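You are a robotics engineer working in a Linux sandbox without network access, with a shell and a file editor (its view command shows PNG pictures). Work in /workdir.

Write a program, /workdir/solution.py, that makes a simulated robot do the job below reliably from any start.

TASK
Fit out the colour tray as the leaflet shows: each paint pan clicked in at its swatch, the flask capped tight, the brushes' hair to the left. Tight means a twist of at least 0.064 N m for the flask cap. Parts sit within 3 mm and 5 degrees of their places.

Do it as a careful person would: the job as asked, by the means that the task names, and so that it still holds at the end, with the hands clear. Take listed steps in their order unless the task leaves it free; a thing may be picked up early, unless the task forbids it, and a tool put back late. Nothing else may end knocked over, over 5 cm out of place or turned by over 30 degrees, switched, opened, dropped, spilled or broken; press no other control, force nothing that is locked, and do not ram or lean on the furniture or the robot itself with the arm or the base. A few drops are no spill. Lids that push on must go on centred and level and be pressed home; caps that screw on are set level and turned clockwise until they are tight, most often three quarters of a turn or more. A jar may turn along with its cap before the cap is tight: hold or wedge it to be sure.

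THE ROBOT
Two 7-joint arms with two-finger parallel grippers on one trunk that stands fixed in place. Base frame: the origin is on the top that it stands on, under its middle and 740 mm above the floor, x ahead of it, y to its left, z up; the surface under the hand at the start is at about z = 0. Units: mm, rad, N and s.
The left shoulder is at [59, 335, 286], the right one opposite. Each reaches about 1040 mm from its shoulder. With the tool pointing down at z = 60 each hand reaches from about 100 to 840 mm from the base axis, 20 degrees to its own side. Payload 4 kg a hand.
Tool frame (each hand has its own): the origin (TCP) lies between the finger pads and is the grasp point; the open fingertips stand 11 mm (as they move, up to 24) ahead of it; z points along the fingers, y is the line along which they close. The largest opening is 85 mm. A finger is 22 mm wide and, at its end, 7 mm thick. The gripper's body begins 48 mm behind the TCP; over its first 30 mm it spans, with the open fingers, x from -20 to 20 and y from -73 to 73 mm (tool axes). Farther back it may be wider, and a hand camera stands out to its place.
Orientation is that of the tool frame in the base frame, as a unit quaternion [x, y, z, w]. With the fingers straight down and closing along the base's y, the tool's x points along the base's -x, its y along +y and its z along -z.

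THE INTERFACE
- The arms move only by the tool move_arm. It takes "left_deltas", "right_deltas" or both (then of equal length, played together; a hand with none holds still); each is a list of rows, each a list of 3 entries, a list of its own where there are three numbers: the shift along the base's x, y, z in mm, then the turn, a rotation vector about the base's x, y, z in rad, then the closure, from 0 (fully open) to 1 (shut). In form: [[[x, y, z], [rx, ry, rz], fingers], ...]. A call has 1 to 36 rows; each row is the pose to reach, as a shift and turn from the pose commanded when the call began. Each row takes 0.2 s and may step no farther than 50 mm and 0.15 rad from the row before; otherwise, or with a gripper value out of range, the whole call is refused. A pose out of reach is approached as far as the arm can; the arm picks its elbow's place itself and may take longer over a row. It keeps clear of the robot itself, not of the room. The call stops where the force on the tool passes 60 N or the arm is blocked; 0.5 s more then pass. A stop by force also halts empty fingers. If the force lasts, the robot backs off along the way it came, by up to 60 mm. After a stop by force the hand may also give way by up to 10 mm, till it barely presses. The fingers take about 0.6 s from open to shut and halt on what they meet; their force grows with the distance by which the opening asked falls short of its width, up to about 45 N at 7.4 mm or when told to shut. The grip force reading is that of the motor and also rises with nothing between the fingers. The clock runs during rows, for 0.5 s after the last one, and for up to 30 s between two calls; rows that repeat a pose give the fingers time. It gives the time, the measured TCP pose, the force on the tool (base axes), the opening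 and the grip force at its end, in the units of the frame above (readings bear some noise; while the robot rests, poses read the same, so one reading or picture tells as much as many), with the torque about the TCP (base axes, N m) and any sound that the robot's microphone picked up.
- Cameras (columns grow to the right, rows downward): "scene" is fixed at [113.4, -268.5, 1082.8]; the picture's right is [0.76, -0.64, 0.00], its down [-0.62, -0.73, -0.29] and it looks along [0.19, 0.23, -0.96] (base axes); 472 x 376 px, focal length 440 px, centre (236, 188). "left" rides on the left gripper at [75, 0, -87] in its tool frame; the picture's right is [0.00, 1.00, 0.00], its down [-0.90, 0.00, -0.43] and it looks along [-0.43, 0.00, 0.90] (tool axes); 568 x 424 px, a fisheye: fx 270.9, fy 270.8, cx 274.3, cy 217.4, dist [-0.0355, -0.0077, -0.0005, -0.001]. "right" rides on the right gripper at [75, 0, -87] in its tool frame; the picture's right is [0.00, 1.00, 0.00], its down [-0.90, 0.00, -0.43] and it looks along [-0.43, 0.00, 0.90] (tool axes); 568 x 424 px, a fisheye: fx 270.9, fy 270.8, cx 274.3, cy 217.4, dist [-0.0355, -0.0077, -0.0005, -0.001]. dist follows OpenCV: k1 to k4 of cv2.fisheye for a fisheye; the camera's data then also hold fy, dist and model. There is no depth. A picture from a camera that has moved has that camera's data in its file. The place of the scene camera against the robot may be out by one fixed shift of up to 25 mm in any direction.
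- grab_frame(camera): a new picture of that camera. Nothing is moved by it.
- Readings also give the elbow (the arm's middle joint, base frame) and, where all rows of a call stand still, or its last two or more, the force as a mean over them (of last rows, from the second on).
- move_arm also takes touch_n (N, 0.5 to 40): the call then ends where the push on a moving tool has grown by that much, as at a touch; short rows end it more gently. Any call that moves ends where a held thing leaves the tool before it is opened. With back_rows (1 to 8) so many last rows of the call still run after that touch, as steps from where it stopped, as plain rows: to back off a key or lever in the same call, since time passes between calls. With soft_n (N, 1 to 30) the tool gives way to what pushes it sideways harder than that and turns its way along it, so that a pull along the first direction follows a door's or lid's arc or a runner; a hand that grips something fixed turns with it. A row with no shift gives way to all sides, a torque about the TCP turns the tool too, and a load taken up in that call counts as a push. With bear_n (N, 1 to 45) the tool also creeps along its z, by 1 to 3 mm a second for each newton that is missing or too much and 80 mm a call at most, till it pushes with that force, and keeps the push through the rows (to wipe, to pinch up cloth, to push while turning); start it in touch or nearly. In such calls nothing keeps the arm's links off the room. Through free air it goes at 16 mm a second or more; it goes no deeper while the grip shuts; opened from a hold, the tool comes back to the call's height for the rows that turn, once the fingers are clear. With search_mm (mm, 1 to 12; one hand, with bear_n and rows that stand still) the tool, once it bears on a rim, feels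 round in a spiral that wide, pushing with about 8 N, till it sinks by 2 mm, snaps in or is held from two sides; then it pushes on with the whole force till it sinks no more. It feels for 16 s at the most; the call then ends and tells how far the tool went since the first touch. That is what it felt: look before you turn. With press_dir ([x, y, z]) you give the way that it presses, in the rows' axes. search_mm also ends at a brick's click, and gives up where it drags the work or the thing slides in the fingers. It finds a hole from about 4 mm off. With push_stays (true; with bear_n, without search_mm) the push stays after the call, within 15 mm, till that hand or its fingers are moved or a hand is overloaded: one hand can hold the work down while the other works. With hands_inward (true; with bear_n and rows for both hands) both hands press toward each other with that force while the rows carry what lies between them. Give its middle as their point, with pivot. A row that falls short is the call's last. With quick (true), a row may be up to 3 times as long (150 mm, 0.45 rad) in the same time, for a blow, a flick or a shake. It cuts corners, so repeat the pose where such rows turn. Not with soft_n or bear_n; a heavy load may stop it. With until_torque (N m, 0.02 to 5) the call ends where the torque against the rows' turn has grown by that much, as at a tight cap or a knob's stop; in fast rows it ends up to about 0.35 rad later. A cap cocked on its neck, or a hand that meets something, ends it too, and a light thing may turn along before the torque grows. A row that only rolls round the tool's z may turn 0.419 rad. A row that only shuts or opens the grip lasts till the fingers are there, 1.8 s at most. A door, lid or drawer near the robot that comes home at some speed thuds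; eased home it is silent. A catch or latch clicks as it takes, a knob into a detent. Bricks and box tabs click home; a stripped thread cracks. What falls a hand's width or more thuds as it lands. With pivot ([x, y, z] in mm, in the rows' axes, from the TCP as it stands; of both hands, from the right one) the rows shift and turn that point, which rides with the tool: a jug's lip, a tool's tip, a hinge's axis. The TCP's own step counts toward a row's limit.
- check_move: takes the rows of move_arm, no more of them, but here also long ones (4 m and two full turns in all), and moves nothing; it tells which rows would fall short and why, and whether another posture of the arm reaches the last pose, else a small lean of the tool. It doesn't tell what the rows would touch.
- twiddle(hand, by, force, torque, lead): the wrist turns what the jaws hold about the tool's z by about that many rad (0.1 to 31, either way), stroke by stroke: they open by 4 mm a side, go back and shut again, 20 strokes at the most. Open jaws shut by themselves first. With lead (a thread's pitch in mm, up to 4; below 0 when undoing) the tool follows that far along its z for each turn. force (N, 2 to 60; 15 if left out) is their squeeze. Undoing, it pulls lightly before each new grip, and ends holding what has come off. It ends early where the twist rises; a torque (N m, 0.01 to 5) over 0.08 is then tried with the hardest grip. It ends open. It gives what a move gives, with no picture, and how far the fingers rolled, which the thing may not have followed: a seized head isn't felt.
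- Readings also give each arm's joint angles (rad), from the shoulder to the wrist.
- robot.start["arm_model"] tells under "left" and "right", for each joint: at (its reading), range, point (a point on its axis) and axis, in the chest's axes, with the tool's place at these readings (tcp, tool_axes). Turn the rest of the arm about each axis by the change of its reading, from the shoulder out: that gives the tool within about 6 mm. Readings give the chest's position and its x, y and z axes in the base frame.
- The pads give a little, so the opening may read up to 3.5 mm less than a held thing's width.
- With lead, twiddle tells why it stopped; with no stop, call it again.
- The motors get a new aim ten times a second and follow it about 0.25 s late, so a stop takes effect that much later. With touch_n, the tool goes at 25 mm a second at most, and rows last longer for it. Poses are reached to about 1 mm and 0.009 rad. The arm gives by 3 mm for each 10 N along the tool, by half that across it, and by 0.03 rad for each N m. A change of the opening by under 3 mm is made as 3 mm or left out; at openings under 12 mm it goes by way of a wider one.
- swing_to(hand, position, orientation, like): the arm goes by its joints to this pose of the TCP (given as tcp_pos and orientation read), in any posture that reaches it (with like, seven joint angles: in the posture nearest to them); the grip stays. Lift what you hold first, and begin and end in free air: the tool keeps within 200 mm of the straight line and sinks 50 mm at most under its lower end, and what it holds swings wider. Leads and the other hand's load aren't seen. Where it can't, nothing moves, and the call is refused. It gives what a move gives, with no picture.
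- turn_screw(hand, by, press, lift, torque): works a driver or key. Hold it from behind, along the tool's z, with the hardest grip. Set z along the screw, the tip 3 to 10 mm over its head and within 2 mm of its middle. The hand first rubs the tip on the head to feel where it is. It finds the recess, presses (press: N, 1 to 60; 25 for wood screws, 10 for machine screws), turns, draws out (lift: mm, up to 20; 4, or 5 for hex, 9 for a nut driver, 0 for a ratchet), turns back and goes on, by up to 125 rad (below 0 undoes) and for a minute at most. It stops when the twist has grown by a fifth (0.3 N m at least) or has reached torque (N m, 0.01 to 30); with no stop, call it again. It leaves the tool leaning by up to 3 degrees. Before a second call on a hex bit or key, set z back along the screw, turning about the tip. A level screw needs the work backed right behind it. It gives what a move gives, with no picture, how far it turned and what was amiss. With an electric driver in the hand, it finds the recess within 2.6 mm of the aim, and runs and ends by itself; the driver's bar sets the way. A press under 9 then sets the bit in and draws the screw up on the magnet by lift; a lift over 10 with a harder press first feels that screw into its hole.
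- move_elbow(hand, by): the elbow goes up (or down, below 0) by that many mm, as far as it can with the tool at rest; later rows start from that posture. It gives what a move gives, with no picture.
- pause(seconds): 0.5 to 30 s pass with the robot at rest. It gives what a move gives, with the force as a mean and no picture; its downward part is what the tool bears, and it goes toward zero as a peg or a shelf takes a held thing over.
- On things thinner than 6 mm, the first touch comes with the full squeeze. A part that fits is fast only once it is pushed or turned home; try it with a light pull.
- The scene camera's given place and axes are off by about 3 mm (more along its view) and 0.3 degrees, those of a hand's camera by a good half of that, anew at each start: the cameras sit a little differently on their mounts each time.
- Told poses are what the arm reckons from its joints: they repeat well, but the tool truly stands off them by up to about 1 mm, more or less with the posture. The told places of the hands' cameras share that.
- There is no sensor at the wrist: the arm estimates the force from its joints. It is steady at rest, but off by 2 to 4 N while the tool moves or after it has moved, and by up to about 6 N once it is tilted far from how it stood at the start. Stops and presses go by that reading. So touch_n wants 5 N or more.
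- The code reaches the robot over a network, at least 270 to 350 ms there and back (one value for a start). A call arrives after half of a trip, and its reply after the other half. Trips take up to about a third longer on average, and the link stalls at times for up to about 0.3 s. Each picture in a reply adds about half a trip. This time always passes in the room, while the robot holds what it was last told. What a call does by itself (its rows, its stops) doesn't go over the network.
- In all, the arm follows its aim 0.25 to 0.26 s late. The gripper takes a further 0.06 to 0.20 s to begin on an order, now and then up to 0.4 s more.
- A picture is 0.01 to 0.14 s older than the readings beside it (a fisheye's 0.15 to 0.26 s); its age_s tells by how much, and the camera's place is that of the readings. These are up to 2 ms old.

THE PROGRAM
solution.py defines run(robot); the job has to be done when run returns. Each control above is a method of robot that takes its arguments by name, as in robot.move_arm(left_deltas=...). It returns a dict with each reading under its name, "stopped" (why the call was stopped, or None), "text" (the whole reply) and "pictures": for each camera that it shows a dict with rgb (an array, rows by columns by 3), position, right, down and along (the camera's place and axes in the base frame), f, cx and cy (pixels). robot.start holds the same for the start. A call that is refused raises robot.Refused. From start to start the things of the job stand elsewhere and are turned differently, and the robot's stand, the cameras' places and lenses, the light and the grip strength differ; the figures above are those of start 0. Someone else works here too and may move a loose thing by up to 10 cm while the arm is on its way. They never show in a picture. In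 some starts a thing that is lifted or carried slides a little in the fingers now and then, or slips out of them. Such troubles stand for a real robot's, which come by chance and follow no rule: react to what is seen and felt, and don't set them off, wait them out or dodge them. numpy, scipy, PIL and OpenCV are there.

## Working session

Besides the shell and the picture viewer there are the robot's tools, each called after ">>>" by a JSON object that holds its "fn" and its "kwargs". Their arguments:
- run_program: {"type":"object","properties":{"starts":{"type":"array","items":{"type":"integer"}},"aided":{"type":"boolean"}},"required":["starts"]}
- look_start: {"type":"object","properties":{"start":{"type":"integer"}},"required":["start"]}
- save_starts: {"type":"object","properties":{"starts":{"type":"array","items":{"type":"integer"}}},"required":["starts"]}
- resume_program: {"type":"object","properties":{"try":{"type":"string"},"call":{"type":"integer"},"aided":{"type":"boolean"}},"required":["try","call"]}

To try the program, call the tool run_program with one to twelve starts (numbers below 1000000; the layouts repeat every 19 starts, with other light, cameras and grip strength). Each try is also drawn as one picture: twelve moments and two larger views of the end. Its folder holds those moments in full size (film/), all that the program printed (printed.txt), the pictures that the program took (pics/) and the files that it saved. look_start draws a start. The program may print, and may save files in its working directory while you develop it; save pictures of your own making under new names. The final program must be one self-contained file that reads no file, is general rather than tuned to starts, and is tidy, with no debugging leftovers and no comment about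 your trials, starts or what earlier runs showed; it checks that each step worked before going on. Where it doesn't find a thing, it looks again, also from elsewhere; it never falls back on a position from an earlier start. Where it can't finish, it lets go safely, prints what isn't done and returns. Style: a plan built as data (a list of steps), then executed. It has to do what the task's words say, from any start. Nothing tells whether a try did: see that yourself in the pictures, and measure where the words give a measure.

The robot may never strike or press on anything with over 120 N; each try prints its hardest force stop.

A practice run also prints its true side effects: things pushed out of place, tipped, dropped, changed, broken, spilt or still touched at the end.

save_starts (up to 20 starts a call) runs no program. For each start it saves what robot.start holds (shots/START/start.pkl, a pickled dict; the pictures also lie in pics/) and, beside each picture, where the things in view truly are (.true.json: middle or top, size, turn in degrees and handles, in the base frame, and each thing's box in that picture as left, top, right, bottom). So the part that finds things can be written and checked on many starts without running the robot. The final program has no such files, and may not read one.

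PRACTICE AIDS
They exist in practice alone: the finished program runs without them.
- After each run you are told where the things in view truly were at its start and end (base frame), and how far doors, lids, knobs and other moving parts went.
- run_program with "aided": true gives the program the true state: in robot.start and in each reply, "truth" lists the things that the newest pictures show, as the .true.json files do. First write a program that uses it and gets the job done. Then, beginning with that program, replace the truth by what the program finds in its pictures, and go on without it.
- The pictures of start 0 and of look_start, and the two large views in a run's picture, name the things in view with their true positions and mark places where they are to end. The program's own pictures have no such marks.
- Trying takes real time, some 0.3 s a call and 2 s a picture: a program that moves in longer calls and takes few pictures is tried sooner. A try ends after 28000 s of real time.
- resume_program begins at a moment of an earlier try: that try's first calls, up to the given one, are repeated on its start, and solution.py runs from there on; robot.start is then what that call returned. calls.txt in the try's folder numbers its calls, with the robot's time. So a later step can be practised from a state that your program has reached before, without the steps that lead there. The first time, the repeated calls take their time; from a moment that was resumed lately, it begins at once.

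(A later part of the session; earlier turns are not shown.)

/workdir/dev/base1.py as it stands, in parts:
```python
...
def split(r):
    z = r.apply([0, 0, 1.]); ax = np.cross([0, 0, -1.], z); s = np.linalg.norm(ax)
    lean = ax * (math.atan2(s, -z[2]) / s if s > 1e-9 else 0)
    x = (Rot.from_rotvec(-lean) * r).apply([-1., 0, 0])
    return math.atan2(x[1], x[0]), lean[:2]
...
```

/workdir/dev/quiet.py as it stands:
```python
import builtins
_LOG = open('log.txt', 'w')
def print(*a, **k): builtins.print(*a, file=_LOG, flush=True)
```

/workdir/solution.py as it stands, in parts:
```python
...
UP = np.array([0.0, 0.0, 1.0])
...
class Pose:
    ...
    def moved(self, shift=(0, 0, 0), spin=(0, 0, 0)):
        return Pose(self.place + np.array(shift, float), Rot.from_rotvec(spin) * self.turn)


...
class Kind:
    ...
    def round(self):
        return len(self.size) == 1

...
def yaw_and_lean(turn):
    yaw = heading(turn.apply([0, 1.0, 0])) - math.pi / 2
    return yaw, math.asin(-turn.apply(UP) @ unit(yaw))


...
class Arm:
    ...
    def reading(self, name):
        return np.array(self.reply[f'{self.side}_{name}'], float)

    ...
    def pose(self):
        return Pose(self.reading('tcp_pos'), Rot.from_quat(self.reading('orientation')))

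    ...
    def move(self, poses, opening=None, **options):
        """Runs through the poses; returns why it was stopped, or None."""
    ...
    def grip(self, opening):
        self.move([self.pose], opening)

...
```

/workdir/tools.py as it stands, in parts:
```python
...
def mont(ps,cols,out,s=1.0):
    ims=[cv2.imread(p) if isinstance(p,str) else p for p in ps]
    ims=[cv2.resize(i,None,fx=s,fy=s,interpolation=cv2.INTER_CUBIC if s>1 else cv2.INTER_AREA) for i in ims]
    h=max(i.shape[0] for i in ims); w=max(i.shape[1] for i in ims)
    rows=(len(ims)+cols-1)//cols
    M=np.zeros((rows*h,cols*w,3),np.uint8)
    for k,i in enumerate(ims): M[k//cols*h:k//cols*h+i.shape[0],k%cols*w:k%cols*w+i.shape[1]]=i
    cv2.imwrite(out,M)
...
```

>>> {"fn": "run_program", "kwargs": {"starts": [4,1], "aided": true}}

```text
start 4: the program ran to its end; ended at 102 s after 46 calls; force stops 0; side effects: none; picture: runs/013_start4/film.png
truly, at the start (base frame, mm): colour tray middle [346.0, -140.0, 17.0], turned -91.0 degrees; square water flask middle [325.0, -355.0, 26.0], turned -96.0 degrees; brass dipper cup middle [490.0, -262.0, 14.0], turned -28.0 degrees; brass dipper cup middle [372.0, -415.0, 14.0], turned 60.0 degrees; putty eraser middle [126.0, -210.0, 8.0], turned 89.0 degrees; china mixing tile middle [455.0, -402.0, 8.0], turned 76.0 degrees; red pocket brush middle [519.0, -130.0, 16.0], turned -90.0 degrees; blue pocket brush middle [482.0, -130.0, 16.0], turned -90.0 degrees; yellow paint pan middle [259.0, 50.0, 6.0], turned -95.0 degrees; orange paint pan middle [107.0, 89.0, 6.0], turned -27.0 degrees; red paint pan middle [514.0, 77.0, 6.0], turned -71.0 degrees; pink paint pan middle [373.0, 137.0, 6.0], turned -111.0 degrees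; purple paint pan middle [486.0, 176.0, 6.0], turned -47.0 degrees; blue paint pan middle [190.0, -23.0, 6.0], turned -90.0 degrees; teal paint pan middle [327.0, 185.0, 6.0], turned 110.0 degrees; green paint pan middle [436.0, 109.0, 6.0], turned -99.0 degrees
truly, at the end (base frame, mm): colour tray middle [346.0, -140.0, 17.0], turned -91.0 degrees; square water flask middle [404.0, -203.0, 40.0], turned -92.0 degrees; brass dipper cup middle [490.0, -262.0, 14.0], turned -28.0 degrees; brass dipper cup middle [372.0, -415.0, 14.0], turned 60.0 degrees; putty eraser middle [126.0, -210.0, 8.0], turned 89.0 degrees; china mixing tile middle [455.0, -402.0, 8.0], turned 76.0 degrees; red pocket brush middle [519.0, -130.0, 16.0], turned -90.0 degrees; blue pocket brush middle [482.0, -130.0, 16.0], turned -90.0 degrees; yellow paint pan middle [259.0, 50.0, 6.0], turned -95.0 degrees; orange paint pan middle [107.0, 89.0, 6.0], turned -27.0 degrees; red paint pan middle [514.0, 77.0, 6.0], turned -71.0 degrees; pink paint pan middle [373.0, 137.0, 6.0], turned -111.0 degrees; purple paint pan middle [486.0, 176.0, 6.0], turned -47.0 degrees; blue paint pan middle [190.0, -23.0, 6.0], turned -90.0 degrees; teal paint pan middle [327.0, 185.0, 6.0], turned 110.0 degrees; green paint pan middle [436.0, 109.0, 6.0], turned -99.0 degrees

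start 1: the program ran to its end; ended at 89 s after 48 calls; force stops 0; side effects: none; picture: runs/013_start1/film.png
truly, at the start (base frame, mm): colour tray middle [338.0, 20.0, 17.0], turned -90.0 degrees; square water flask middle [158.0, -53.0, 26.0], turned 171.0 degrees; brass dipper cup middle [218.0, -209.0, 14.0], turned -76.0 degrees; brass dipper cup middle [482.0, -149.0, 14.0], turned 74.0 degrees; putty eraser middle [379.0, -199.0, 8.0], turned -62.0 degrees; china mixing tile middle [488.0, -239.0, 8.0], turned -91.0 degrees; red pocket brush middle [508.0, 7.0, 16.0], turned -90.0 degrees; blue pocket brush middle [471.0, 7.0, 16.0], turned -90.0 degrees; yellow paint pan middle [490.0, 141.0, 6.0], turned -99.0 degrees; orange paint pan middle [22.0, 256.0, 6.0], turned 12.0 degrees; red paint pan middle [502.0, 209.0, 6.0], turned -68.0 degrees; pink paint pan middle [273.0, 270.0, 6.0], turned -95.0 degrees; purple paint pan middle [412.0, 416.0, 6.0], turned 54.0 degrees; blue paint pan middle [135.0, 170.0, 6.0], turned -124.0 degrees; teal paint pan middle [384.0, 265.0, 6.0], turned 11.0 degrees; green paint pan middle [493.0, 300.0, 6.0], turned -116.0 degrees
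truly, at the end (base frame, mm): colour tray middle [338.0, 20.0, 17.0], turned -90.0 degrees; square water flask middle [158.0, -53.0, 26.0], turned 171.0 degrees; brass dipper cup middle [218.0, -209.0, 14.0], turned -76.0 degrees; brass dipper cup middle [482.0, -149.0, 14.0], turned 74.0 degrees; putty eraser middle [379.0, -199.0, 8.0], turned -62.0 degrees; china mixing tile middle [488.0, -239.0, 8.0], turned -91.0 degrees; red pocket brush middle [288.0, 74.0, 29.0], turned -90.0 degrees; blue pocket brush middle [259.0, 73.0, 29.0], turned -90.0 degrees; yellow paint pan middle [490.0, 141.0, 6.0], turned -99.0 degrees; orange paint pan middle [171.0, 60.0, 6.0], turned 85.0 degrees; red paint pan middle [502.0, 209.0, 6.0], turned -68.0 degrees; pink paint pan middle [273.0, 270.0, 6.0], turned -95.0 degrees; purple paint pan middle [412.0, 416.0, 6.0], turned 54.0 degrees; blue paint pan middle [135.0, 170.0, 6.0], turned -124.0 degrees; teal paint pan middle [384.0, 265.0, 6.0], turned 11.0 degrees; green paint pan middle [493.0, 300.0, 6.0], turned -116.0 degrees
```

```bash
cd /workdir; for n in 4 1; do cut -c1-330 runs/013_start$n/log.txt | sed 's/joints allow a turn about the tool.s z of//; s/  */ /g' | grep -v "T {'name': 'colour" ; echo; done; cat runs/013_start4/printed.txt | tail -5
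```

```text
right hand would fall short: row 1 (row 1: the arm would meet the robot's body; short by 242.0 mm and 0.593 rad; no clear posture reaches the last pose from here)
 12.5 look right [ 296.7 -372.3 240.4] [-45.2 0.3] w 85.1 F [ 0.5 -1.6 1. ] M [ 0.36 0.32 -0.2 ] q [ 0.24 -0.09 0.39 2.17 0.04 1.06 2.48] ["right : [5.585, -0.524]"]
 15.1 look right [ 296.2 -371.9 240.4] [-80.1 -9.8] w 85.1 F [ 1. -1.1 -0.3] M [ 0.15 0.22 -0.03] q [ 0.25 -0.11 0.18 2.21 0.22 1.03 1.57] ["right : [4.712, -1.571]"]
 18.4 look right [ 289.1 -136.4 189.8] [-29.8 24.6] w 85.1 F [ 0.4 -0.4 1.5] M [ 0.15 0.07 -0.15] q [ 0.39 0.32 0.04 2. -0.37 1.14 2.48] ["right : [6.283, -0.698]"]
 21.2 look right [253.6 -99.7 189.6] [-55. 0.3] w 85.1 F [-0.3 -0.2 0.3] M [ 0.19 -0.19 -0.19] q [ 1.16 0.14 0.34 2.14 -0.06 0.87 1.39] ["right : [5.411, -1.745]"]
 25.6 look right [ 355.8 -279. 240.3] [-170.2 9.9] w 85.1 F [-1.6 0. -0.7] M [-0.03 0.02 -0.03] q [ 0.79 -0.09 0.59 2.18 0.07 0.86 -0.08] ["right : [2.967, -4.712]"]
 28.5 hover right [ 324.5 -354.5 75.4] [-185.8 -0.2] w 52.1 F [-0.3 -0.9 1.2] M [ 0.12 -0.09 -0.03] q [ 0.37 0.41 0.6 2.42 -0.54 0.44 0.58] ["right : [4.538, -4.538]"]
 31.3 down right [ 324.8 -354.9 40.6] [-185.7 -0. ] w 52.1 F [-1.6 -2.3 1.7] M [ 0.25 -0.13 -0.04] q [ 0.19 0.51 0.39 2.44 -0.71 0.29 0.74] ["right : [4.538, -4.363]"]
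 33.1 grip right [ 325. -354.9 40.9] [-1.863e+02 1.000e-01] w 33.8 F [-1.9 -2.2 1. ] M [ 0.23 -0.15 -0.12] q [ 0.19 0.5 0.39 2.44 -0.72 0.29 0.74] ["right : [4.538, -4.363]"]
 36.0 over right [ 404.6 -202.7 80.2] [-181. 0.2] w 33.8 F [-0.8 0. -0.9] M [ 0.11 -0.06 0.1 ] q [ 0.79 0.54 0.6 2.1 -0.51 0.63 0.14] ["right : [3.84, -4.538]"]
 T {'name': 'square water flask', 'centre': [404.0, -203.0, 65.0], 'yaw': -91.0, 'tilt': 1, 'foot_top_z': [39.0, 92.0]}
 38.8 in right [ 404.7 -203.3 54.9] [-1.805e+02 -1.000e-01] w 33.8 F [-0.6 0.1 3. ] M [0.02 0.08 0.03] q [ 0.73 0.6 0.53 2.12 -0.56 0.57 0.2 ] stopped in row 1 (right hand): the force on the tool changed by as much as was asked; the commanded pose now lies on the row's line, as far along as the tool got ["right joints
 40.2 open right [ 404.7 -203.3 54.9] [-1.805e+02 -1.000e-01] w 44.1 F [-0.2 -0.3 2.3] M [-0.01 0.08 0.04] q [ 0.73 0.6 0.53 2.12 -0.56 0.57 0.2 ] ["right : [3.84, -4.538]"]
 41.3 up right [ 405.2 -203.7 94.7] [-180.5 -0. ] w 44.1 F [-0.3 -1.2 -1. ] M [ 0.23 0.14 -0.22] q [ 0.79 0.51 0.61 2.09 -0.47 0.68 0.12] ["right : [3.84, -4.538]"]
 T {'name': 'square water flask', 'centre': [404.0, -203.0, 40.0], 'yaw': -90.0, 'tilt': 0, 'foot_top_z': [14.0, 66.0]}
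can True
 45.7 hover right [ 223.4 -402.5 62.7] [-210.2 -20.2] w 44.1 F [-0.2 -0.7 2.3] M [-0.08 -0.11 -0.1 ] q [ 0.09 0.58 0.74 2.39 -0.52 0.74 0.56] ["right : [4.712, -4.887]"]
 48.5 down right [ 224.8 -403.3 27.2] [-210.2 -20. ] w 44.1 F [-0.9 -0.3 0.6] M [ 0.07 -0.14 -0.03] q [-0.01 0.69 0.62 2.41 -0.64 0.62 0.67] ["right : [4.712, -4.887]"]
 50.5 grip right [ 224.6 -403.4 26.9] [-210.2 -20. ] w 25.8 F [-1.2 -0.3 0.6] M [ 0.05 -0.18 0. ] q [-0.01 0.69 0.62 2.41 -0.65 0.62 0.68] ["right : [4.712, -4.887]"]
 53.2 stage right [ 346.4 -343.4 42.1] [-209.9 -19.7] w 25.8 F [-0.5 -0.7 2.5] M [0.13 0.01 0.02] q [ 0.28 0.73 0.65 2.09 -0.63 0.92 0.3 ] ["right : [4.014, -4.887]"]
 55.1 set right [ 347.7 -344.3 26.9] [-209.8 -19.8] w 25.8 F [-1.4 -0.5 3.4] M [-0.04 -0.2 -0.06] q [ 0.26 0.77 0.62 2.09 -0.66 0.88 0.33] stopped in row 1 (right hand): the force on the tool changed by as much as was asked; the commanded pose now lies on the row's line, as far along as the tool got ["right joints all
 56.4 open right [ 347.8 -344.3 26.9] [-209.8 -20.2] w 35.7 F [-1.5 -0.5 2. ] M [-0.08 -0.23 0. ] q [ 0.25 0.77 0.62 2.08 -0.66 0.89 0.33] ["right : [4.014, -4.712]"]
 57.4 up right [ 347.7 -344.6 66.9] [-209.8 -20.1] w 35.7 F [-0.2 -0.6 -2. ] M [ 0.19 0.17 -0.25] q [ 0.29 0.67 0.68 2.07 -0.57 0.98 0.26] ["right : [4.014, -4.887]"]
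 60.7 hover right [ 339.6 -340.2 61. ] [-180.1 -0.2] w 43.7 F [-0.8 -1.5 0.8] M [ 0.11 0.03 -0.03] q [ 0.34 0.46 0.49 2.38 -0.55 0.4 0.62] ["right : [4.538, -4.363]"]
 63.6 down right [ 339.9 -339.4 27. ] [-180. 0.2] w 43.7 F [-0.2 0. 1.4] M [ 0.06 0.16 -0.1 ] q [ 0.19 0.56 0.32 2.41 -0.74 0.26 0.8 ] ["right : [4.538, -4.363]"]
 65.8 grip right [ 339.9 -339.8 26.5] [-180. 0.2] w 25.8 F [0. 0.1 1.4] M [ 0.07 0.21 -0.11] q [ 0.19 0.56 0.31 2.41 -0.74 0.26 0.81] ["right : [4.538, -4.363]"]
 72.3 over neck right [ 404.6 -203.1 101.1] [-4.9 0.2] w 25.8 F [-0.5 -1.2 1.5] M [ 0.24 -0.09 -0.22] q [ 0.23 0.46 -0.15 2.06 0.11 0.64 2.6 ] ["right : [6.283, -1.571]"]
 T {'name': 'square water flask', 'centre': [404.0, -203.0, 40.0], 'yaw': -90.0, 'tilt': 0, 'foot_top_z': [14.0, 66.0]}
 74.7 touch right [ 404.1 -202.5 85.6] [-4.4 -0.4] w 25.8 F [-0.4 -2.1 2.2] M [ 0.3 0.19 -0.06] q [ 0.26 0.49 -0.12 2.08 0.12 0.58 2.59] stopped in row 1 (right hand): the force on the tool changed by as much as was asked; the commanded pose now lies on the row's line, as far along as the tool got ["right joints allow
 T {'name': 'square water flask', 'centre': [404.0, -202.0, 40.0], 'yaw': -91.0, 'tilt': 1, 'foot_top_z': [14.0, 66.0]}
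 76.6 turn right [ 404.3 -202.6 85.7] [-10.2 -0.1] w 25.8 F [-0.6 -0.6 1.1] M [ 0.09 0.02 -0.02] q [ 0.27 0.49 -0.11 2.08 0.1 0.58 2.51] stopped in row 2 (right hand): the torque grew by the amount asked; the commanded pose is now the measured one ["right : [6.283, -1.571]", '
 T {'name': 'square water flask', 'centre': [404.0, -202.0, 40.0], 'yaw': -91.0, 'tilt': 0, 'foot_top_z': [14.0, 66.0]}
 99.7 twiddle right [ 404. -202.5 83.7] [-174.3 -0.5] w 38.8 F [ 0.2 -1.8 -0.1] M [ 0.29 0.05 -0.11] q [ 0.66 0.51 0.42 2.09 -0.36 0.62 0.11] ['fingers rolled: 6.004', 'strokes: 3']
 T {'name': 'square water flask', 'centre': [404.0, -203.0, 40.0], 'yaw': -92.0, 'tilt': 0, 'foot_top_z': [14.0, 66.0]}
 T {'name': 'square water flask', 'centre': [404.0, -203.0, 40.0], 'yaw': -92.0, 'tilt': 0, 'foot_top_z': [14.0, 66.0]}

right hand would fall short: row 1 (row 1: the arm would meet the robot's body; short by 21.0 mm and 0.07 rad; no clear posture reaches the last pose from here)
 7.5 look left [295.9 371.9 239.6] [45. 0.2] w 85.2 F [ 0.1 -0.2 -0.5] M [ 0.16 -0.11 -0.02] q [-0.45 -0.07 -0.25 2.16 -0.03 1.05 2.58] ["left : [0.524, -5.585]"]
 10.1 look left [297.1 371.3 240.3] [ 79.8 -10.3] w 85.2 F [-0.7 -0.6 -1.2] M [ 0.31 -0.13 -0.16] q [-0.42 -0.1 -0.42 2.19 0.16 1.01 1.66] ["left : [1.396, -6.283]"]
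 13.4 look left [289.5 137.5 190.3] [29.9 25.1] w 85.2 F [ 1. 1.4 -1.5] M [-0.15 0.1 0.05] q [-0.16 0.42 -0.69 1.97 -0.12 1.08 2.18] ["left : [2.443, -5.76]"]
 16.1 look left [252.9 100. 190.2] [54.8 -0. ] w 85.2 F [ 0.2 -0.8 -1.7] M [ 0.25 -0.24 -0.09] q [ 0.55 0.16 -0.37 2.12 0.08 0.87 1.23] ["left : [1.92, -4.363]"]
 20.8 look left [355.4 278.1 239.5] [-190.1 10.2] w 85.2 F [-0.8 -0.8 0.3] M [ 0.1 -0.34 -0.07] q [ 0.18 -0.06 0.01 2.17 -0.01 0.85 0.02] ["left : [2.967, -2.967]"]
 25.0 hover left [470.7 6.2 69.2] [-269.6 0. ] w 24.4 F [0.7 0. 0.5] M [ 0.05 0.03 -0.05] q [ 0.52 0.78 -0.24 1.54 0.22 0.84 0.72] ["left : [2.967, -4.712]"]
 27.8 down left [470.9 8.2 34.4] [89.8 -0.1] w 24.4 F [-0.7 -0.3 0.4] M [-0.01 -0.28 0.13] q [ 0.53 0.84 -0.22 1.56 0.24 0.77 0.72] ["left : [2.967, -4.712]"]
 29.4 grip left [471. 8. 34.8] [89.8 -0. ] w 8.8 F [-0.6 -0.2 0.4] M [ 0. -0.28 0.13] q [ 0.53 0.84 -0.22 1.56 0.24 0.77 0.72] ["left : [2.967, -4.712]"]
 32.5 over left [259.7 74.2 87.8] [89.9 -0.1] w 8.8 F [-0.8 0.1 -0.3] M [-0.02 -0.31 0.05] q [ 0.69 0.44 -0.27 2.2 0.22 0.53 0.44] ["left : [3.665, -5.061]"]
 T {'name': 'blue pocket brush', 'centre': [259.0, 73.0, 70.0], 'yaw': -90.0, 'tilt': 7, 'foot_top_z': [65.0, 75.0]}
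 35.6 in left [259.9 73.7 47.4] [-2.7e+02 -1.0e-01] w 8.8 F [-1.3 0.3 5. ] M [ 0.03 -0.12 0.23] q [ 0.75 0.54 -0.21 2.24 0.28 0.39 0.38] ["left : [3.665, -4.887]"]
 T {'name': 'blue pocket brush', 'centre': [260.0, 73.0, 29.0], 'yaw': -90.0, 'tilt': 7, 'foot_top_z': [24.0, 34.0]}
 38.0 open left [259.8 73.7 47.3] [89.9 -0.1] w 19.6 F [-0.1 -0.1 -0.2] M [-0.05 -0.13 0.21] q [ 0.75 0.54 -0.21 2.24 0.28 0.39 0.38] ["left : [3.665, -4.887]"]
 39.1 up left [260.2 73.3 86. ] [89.9 0. ] w 19.6 F [ 0.4 -0.5 -1.4] M [ 0.06 -0.06 -0.14] q [ 0.69 0.44 -0.28 2.2 0.24 0.52 0.42] ["left : [3.665, -5.061]"]
 T {'name': 'blue pocket brush', 'centre': [259.0, 73.0, 29.0], 'yaw': -90.0, 'tilt': 9, 'foot_top_z': [24.0, 35.0]}
 42.9 hover left [507.2 6.9 69.1] [89.9 -0.1] w 24.4 F [0.3 1. 0.2] M [-0.16 -0.14 0.03] q [ 0.48 0.84 -0.26 1.42 0.25 0.92 0.76] ["left : [2.793, -4.712]"]
 45.8 down left [507.3 7.1 34.4] [-2.7e+02 -1.0e-01] w 24.4 F [ 0.6 -0.9 0.6] M [ 0.09 -0.02 0.07] q [ 0.48 0.89 -0.25 1.44 0.26 0.85 0.75] ["left : [2.793, -4.712]"]
 47.1 grip left [506.8 7.5 34.7] [-2.697e+02 2.000e-01] w 8.8 F [ 0.8 -0.8 0.2] M [ 0.02 -0.2 0.01] q [ 0.48 0.89 -0.25 1.45 0.26 0.83 0.75] ["left : [2.793, -4.712]"]
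 50.1 over left [289.2 73.8 88.1] [89.8 -0.2] w 8.8 F [ 0.1 0.5 -0.2] M [-0.07 -0.11 0.04] q [ 0.62 0.47 -0.3 2.14 0.25 0.57 0.48] ["left : [3.491, -5.061]"]
 T {'name': 'red pocket brush', 'centre': [289.0, 74.0, 70.0], 'yaw': -90.0, 'tilt': 4, 'foot_top_z': [65.0, 76.0]}
 53.5 in left [288.8 73.7 47. ] [89.8 -0.2] w 8.8 F [-1.5 -0.7 1.4] M [ 0.11 -0.21 0.1 ] q [ 0.67 0.56 -0.23 2.18 0.31 0.43 0.43] stopped in row 1 (left hand): the force on the tool changed by as much as was asked; the commanded pose now lies on the row's line, as far along as the tool got ["left joints allow a turn ab
 T {'name': 'red pocket brush', 'centre': [289.0, 74.0, 30.0], 'yaw': -90.0, 'tilt': 5, 'foot_top_z': [25.0, 34.0]}
 55.7 open left [290.2 73.8 46.8] [89.8 0.2] w 19.6 F [0. 0.2 0.2] M [ 0.01 -0.19 0.14] q [ 0.66 0.56 -0.24 2.18 0.31 0.42 0.43] ["left : [3.491, -5.061]"]
 56.8 up left [289.9 73.7 87.1] [89.9 0.3] w 19.6 F [ 0. 0.8 -1.5] M [-0.03 -0.11 -0.25] q [ 0.61 0.47 -0.3 2.15 0.26 0.55 0.48] ["left : [3.491, -5.061]"]
 T {'name': 'red pocket brush', 'centre': [288.0, 74.0, 29.0], 'yaw': -90.0, 'tilt': 9, 'foot_top_z': [24.0, 35.0]}
13 [260.99703837 -1.56410576 -5.17347368 3.34434159 -0.61086524]
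can True
 61.4 hover left [ 25.4 242.7 61.6] [-257.7 -35.2] w 37.6 F [-0.9 -2.1 -2.5] M [ 0.56 -0.08 -0.25] q [ 1.28 0.66 -0.36 2.46 0.09 0.65 -0.36] ["left : [5.236, -4.538]"]
 64.2 down left [ 24.8 243.5 27.4] [-257.9 -35.3] w 37.2 F [-0.9 -0.5 -0.8] M [ 0.18 -0.1 -0.03] q [ 1.34 0.78 -0.3 2.46 0.13 0.52 -0.39] ["left : [5.236, -2.618]"]
 66.2 grip left [ 24.8 243.5 27.5] [-258. -35.1] w 18.9 F [-0.8 -0.4 -0.8] M [ 0.18 -0.08 -0.03] q [ 1.34 0.78 -0.3 2.47 0.13 0.52 -0.39] ["left : [5.236, -2.618]"]
 70.1 stage left [182.7 58.1 42.6] [-184.6 -34.8] w 18.9 F [ 1.5 0.9 -2.7] M [-0.03 0.27 0.15] q [ 0.67 0.78 -0.13 1.97 -0.36 0.91 -0.41] ["left : [5.236, -3.665]"]
 T {'name': 'orange paint pan', 'centre': [170.0, 60.0, 21.0], 'yaw': 85.0, 'tilt': 0, 'foot_top_z': [15.0, 26.0]}
 72.7 set left [184.1 59.1 27.6] [-184.8 -35.2] w 18.9 F [1.3 1.1 0.1] M [-0.06 0.16 0.18] q [ 0.66 0.82 -0.13 1.97 -0.37 0.88 -0.38] stopped in row 1 (left hand): the force on the tool changed by as much as was asked; the commanded pose now lies on the row's line, as far along as the tool got ["left joints allow a turn
 74.0 open left [184. 59.1 27.6] [-184.8 -35.2] w 28.9 F [ 1.3 0.9 -0.9] M [-0.05 0.17 0.17] q [ 0.66 0.82 -0.13 1.97 -0.37 0.88 -0.38] ["left : [5.061, -3.491]"]
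 75.1 up left [184.3 58.8 67.5] [-184.8 -34.9] w 28.9 F [ 2.7 1.2 -4.7] M [-0.13 0.57 -0.02] q [ 0.66 0.72 -0.13 1.96 -0.36 0.97 -0.42] ["left : [5.236, -3.665]"]
 T {'name': 'orange paint pan', 'centre': [171.0, 60.0, 6.0], 'yaw': 85.0, 'tilt': 0, 'foot_top_z': [0.0, 11.0]}
 81.3 left [389.4 330.3 200.4] [19.9 -0. ] w 28.9 F [ 0.3 0.7 -0.8] M [-0.02 -0.13 -0.19] q [-0.52 0.24 -0.62 2.01 0.18 0.94 2.6 ] ["left : [1.745, -5.934]"]
 89.0 long roll left [390.3 330.1 199.5] [-59.7 0. ] w 28.9 F [ 0.6 1.1 -0.7] M [-0.11 -0.01 0.02] q [ 0.16 0.19 0.19 2.04 -0.04 0.92 -2.04] ["left : [6.283, -1.047]"]
```

```bash
cd /workdir; tail -14 runs/013_start4/calls.txt | cut -c1-200; ls runs/013_start4/pics | grep png | tail -8; python - <<'E'
from tools import *
ps=sorted(glob.glob('runs/013_start4/pics/*_right.png'))[-5:]
mont([cv2.imread(p)[170:350,185:365] for p in ps],5,'v/a.png',1.6)
E
```

```text
33 60.7 s move_arm
34 61.1 s grab_frame
35 63.6 s move_arm
36 65.8 s move_arm
37 72.3 s move_arm
38 72.7 s grab_frame
39 74.7 s move_arm
40 75.1 s grab_frame
41 76.6 s move_arm
42 76.9 s grab_frame
43 99.7 s twiddle
44 100.0 s grab_frame
45 101.3 s move_arm
46 101.7 s grab_frame
028_right.png
032_right.png
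043_right.png
049_right.png
051_right.png
053_right.png
056_right.png
058_right.png
```

View /workdir/v/a.png

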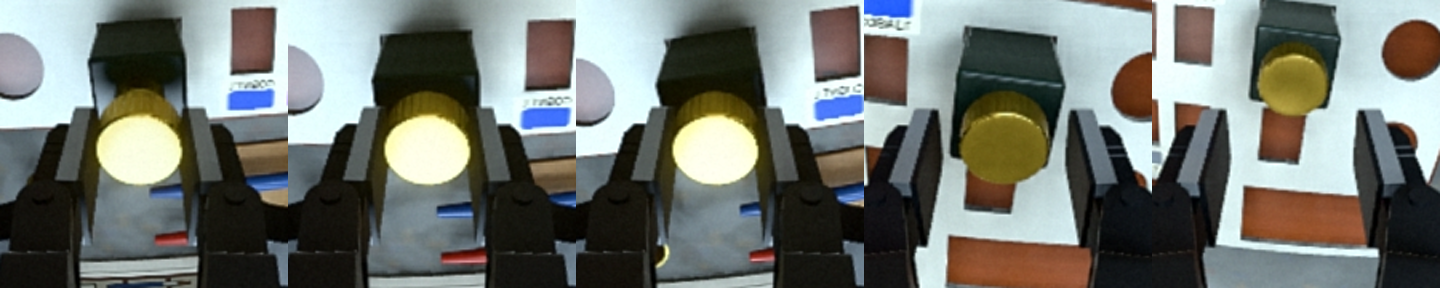

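```bash
cd /workdir; cat > dev/x8.py <<'E'
def run(robot):
    R=Arm(robot,'right')
    def show(A,tag=''):
        r=A.reply; extra=[l for l in r['text'].split('\n') if not l.startswith(('left_','right_','chest','time_s','right joints'))]
        print('%6.1f'%r['time_s'],tag,A.pose.place,np.round(np.degrees(yaw_and_lean(A.pose.turn)),1),'w',A.width,'F',A.reading('force'),'M',A.reading('moment'),r['stopped'] or '',extra or '')
    def truth():
        print('   T',[(t['name'],t['centre'],t['yaw'],t['tilt']) for t in robot.grab_frame(camera='right')['truth'] if any(n in t['name'] for n in ('tray','flask'))])
    print(robot.start['text'])
    R.reply=robot.twiddle(hand='right',by=3,force=25,torque=.12,lead=2.5); show(R,'twiddle'); print(R.reply['text']); truth()
    R.reply=robot.twiddle(hand='right',by=3,force=25,torque=.12,lead=2.5); show(R,'twiddle'); truth()
    R.grip(17); show(R,'grip')
    for k in range(5):
        R.move([R.pose.moved(spin=-.14*UP)]*3); show(R,'turn')
    truth()
    R.grip(36); show(R,'open'); truth()
E
cat dev/quiet.py src/[a-e]_*.py dev/x8.py > solution.py
```

```text
(no output)
```

>>> {"fn": "resume_program", "kwargs": {"try": "013_start4", "call": 43, "aided": true}}

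```text
start 4: the program ran to its end; ended at 141 s after 13 calls; force stops 0; side effects: none; picture: runs/014_start4/film.png
truly, at the start (base frame, mm): colour tray middle [346.0, -140.0, 17.0], turned -91.0 degrees; square water flask middle [325.0, -355.0, 26.0], turned -96.0 degrees; brass dipper cup middle [490.0, -262.0, 14.0], turned -28.0 degrees; brass dipper cup middle [372.0, -415.0, 14.0], turned 60.0 degrees; putty eraser middle [126.0, -210.0, 8.0], turned 89.0 degrees; china mixing tile middle [455.0, -402.0, 8.0], turned 76.0 degrees; red pocket brush middle [519.0, -130.0, 16.0], turned -90.0 degrees; blue pocket brush middle [482.0, -130.0, 16.0], turned -90.0 degrees; yellow paint pan middle [259.0, 50.0, 6.0], turned -95.0 degrees; orange paint pan middle [107.0, 89.0, 6.0], turned -27.0 degrees; red paint pan middle [514.0, 77.0, 6.0], turned -71.0 degrees; pink paint pan middle [373.0, 137.0, 6.0], turned -111.0 degrees; purple paint pan middle [486.0, 176.0, 6.0], turned -47.0 degrees; blue paint pan middle [190.0, -23.0, 6.0], turned -90.0 degrees; teal paint pan middle [327.0, 185.0, 6.0], turned 110.0 degrees; green paint pan middle [436.0, 109.0, 6.0], turned -99.0 degrees
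truly, at the end (base frame, mm): colour tray middle [345.0, -140.0, 17.0], turned -91.0 degrees; square water flask middle [404.0, -203.0, 40.0], turned -93.0 degrees; brass dipper cup middle [490.0, -262.0, 14.0], turned -28.0 degrees; brass dipper cup middle [372.0, -415.0, 14.0], turned 60.0 degrees; putty eraser middle [126.0, -210.0, 8.0], turned 89.0 degrees; china mixing tile middle [455.0, -402.0, 8.0], turned 76.0 degrees; red pocket brush middle [519.0, -130.0, 16.0], turned -90.0 degrees; blue pocket brush middle [482.0, -130.0, 16.0], turned -90.0 degrees; yellow paint pan middle [259.0, 50.0, 6.0], turned -95.0 degrees; orange paint pan middle [107.0, 89.0, 6.0], turned -27.0 degrees; red paint pan middle [514.0, 77.0, 6.0], turned -71.0 degrees; pink paint pan middle [373.0, 137.0, 6.0], turned -111.0 degrees; purple paint pan middle [486.0, 176.0, 6.0], turned -47.0 degrees; blue paint pan middle [190.0, -23.0, 6.0], turned -90.0 degrees; teal paint pan middle [327.0, 185.0, 6.0], turned 110.0 degrees; green paint pan middle [436.0, 109.0, 6.0], turned -99.0 degrees
```

```bash
cd /workdir; d=$(ls -d runs/* | tail -1); echo $d; grep -v "^left_\|^chest" $d/log.txt | cut -c1-330
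```

```text
runs/014_start4
time_s: 99.7
right_tcp_pos: [403.9, -202.6, 83.7]
right_orientation: [0.999, 0.05, -0.004, -0.001]
right_force: [0.2, -1.8, -0.1]
right_mean force: [-0.06, -1.84, 0.15]
right_moment: [0.29, 0.05, -0.11]
right_gripper_width: 38.8
right_grasp_force: 0.0
right_joint angles: [0.66, 0.51, 0.422, 2.087, -0.36, 0.62, 0.112]
right_elbow: [227.9, -208.1, 651.8]
fingers rolled: 6.004
strokes: 3
 109.1 twiddle [ 404.4 -203.    82.4] [14.   0.6] w 38.8 F [-0.7 -1.6  0.2] M [ 0.2  -0.08 -0.11]  ['fingers rolled: 3.002', 'strokes: 2']
time_s: 109.1
right_tcp_pos: [404.4, -203.0, 82.4]
right_orientation: [-0.122, 0.993, 0.0, -0.005]
right_force: [-0.7, -1.6, 0.2]
right_mean force: [0.09, -1.4, -0.07]
right_moment: [0.2, -0.08, -0.11]
right_gripper_width: 38.8
right_grasp_force: 0.1
right_joint angles: [1.047, 0.688, 1.025, 2.1, -0.819, 0.838, -2.414]
right_elbow: [203.0, -100.2, 608.2]
fingers rolled: 3.002
strokes: 2
   T [('colour tray', [346.0, -140.0, 17.0], -91.0, 0), ('square water flask', [404.0, -203.0, 40.0], -92.0, 0)]
 128.3 twiddle [ 404.5 -202.7   82.1] [-6.   0.5] w 38.8 F [-2.1 -2.   0.2] M [ 0.27 -0.18 -0.1 ] the twist at the wrist rose to the torque asked for ['fingers rolled: 0.209', 'strokes: 2', 'stopped: the twist at the wrist rose to the torque asked for']
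   T [('colour tray', [346.0, -140.0, 17.0], -91.0, 0), ('square water flask', [405.0, -203.0, 40.0], -91.0, 0)]
 130.6 grip [ 404.5 -202.7   82.1] [-6.   0.5] w 25.8 F [-2.2 -2.1  0.5] M [ 0.32 -0.16 -0.11]  
 132.1 turn [ 404.6 -202.8   82.1] [-13.7   0.5] w 25.8 F [-0.7 -0.5  0.7] M [ 0.18 -0.1   0.04]  
 134.0 turn [ 404.5 -202.8   82.2] [-21.4   0.5] w 25.5 F [-0.9 -1.6  0.5] M [0.19 0.01 0.23]  
 135.5 turn [ 404.3 -202.8   82.3] [-29.2   0.5] w 25.5 F [-2.2 -1.6  0.4] M [ 0.28 -0.35  0.42]  
 137.0 turn [ 404.  -202.8   82.4] [-37.6   0.7] w 25.8 F [-2.6 -0.3  0.5] M [0.49 0.01 0.28]  
 138.6 turn [ 404.3 -203.5   82.7] [-45.7   0.6] w 25.5 F [-1.3 -2.8  2.1] M [0.33 0.32 0.23]  
   T [('colour tray', [345.0, -140.0, 17.0], -91.0, 0), ('square water flask', [404.0, -203.0, 40.0], -94.0, 1)]
 140.4 open [ 404.9 -202.9   82.6] [-46.2   0.7] w 35.7 F [ 0.  -2.1 -0.2] M [ 0.16  0.04 -0.12]  
   T [('colour tray', [345.0, -140.0, 17.0], -91.0, 0), ('square water flask', [404.0, -203.0, 40.0], -93.0, 0)]
```

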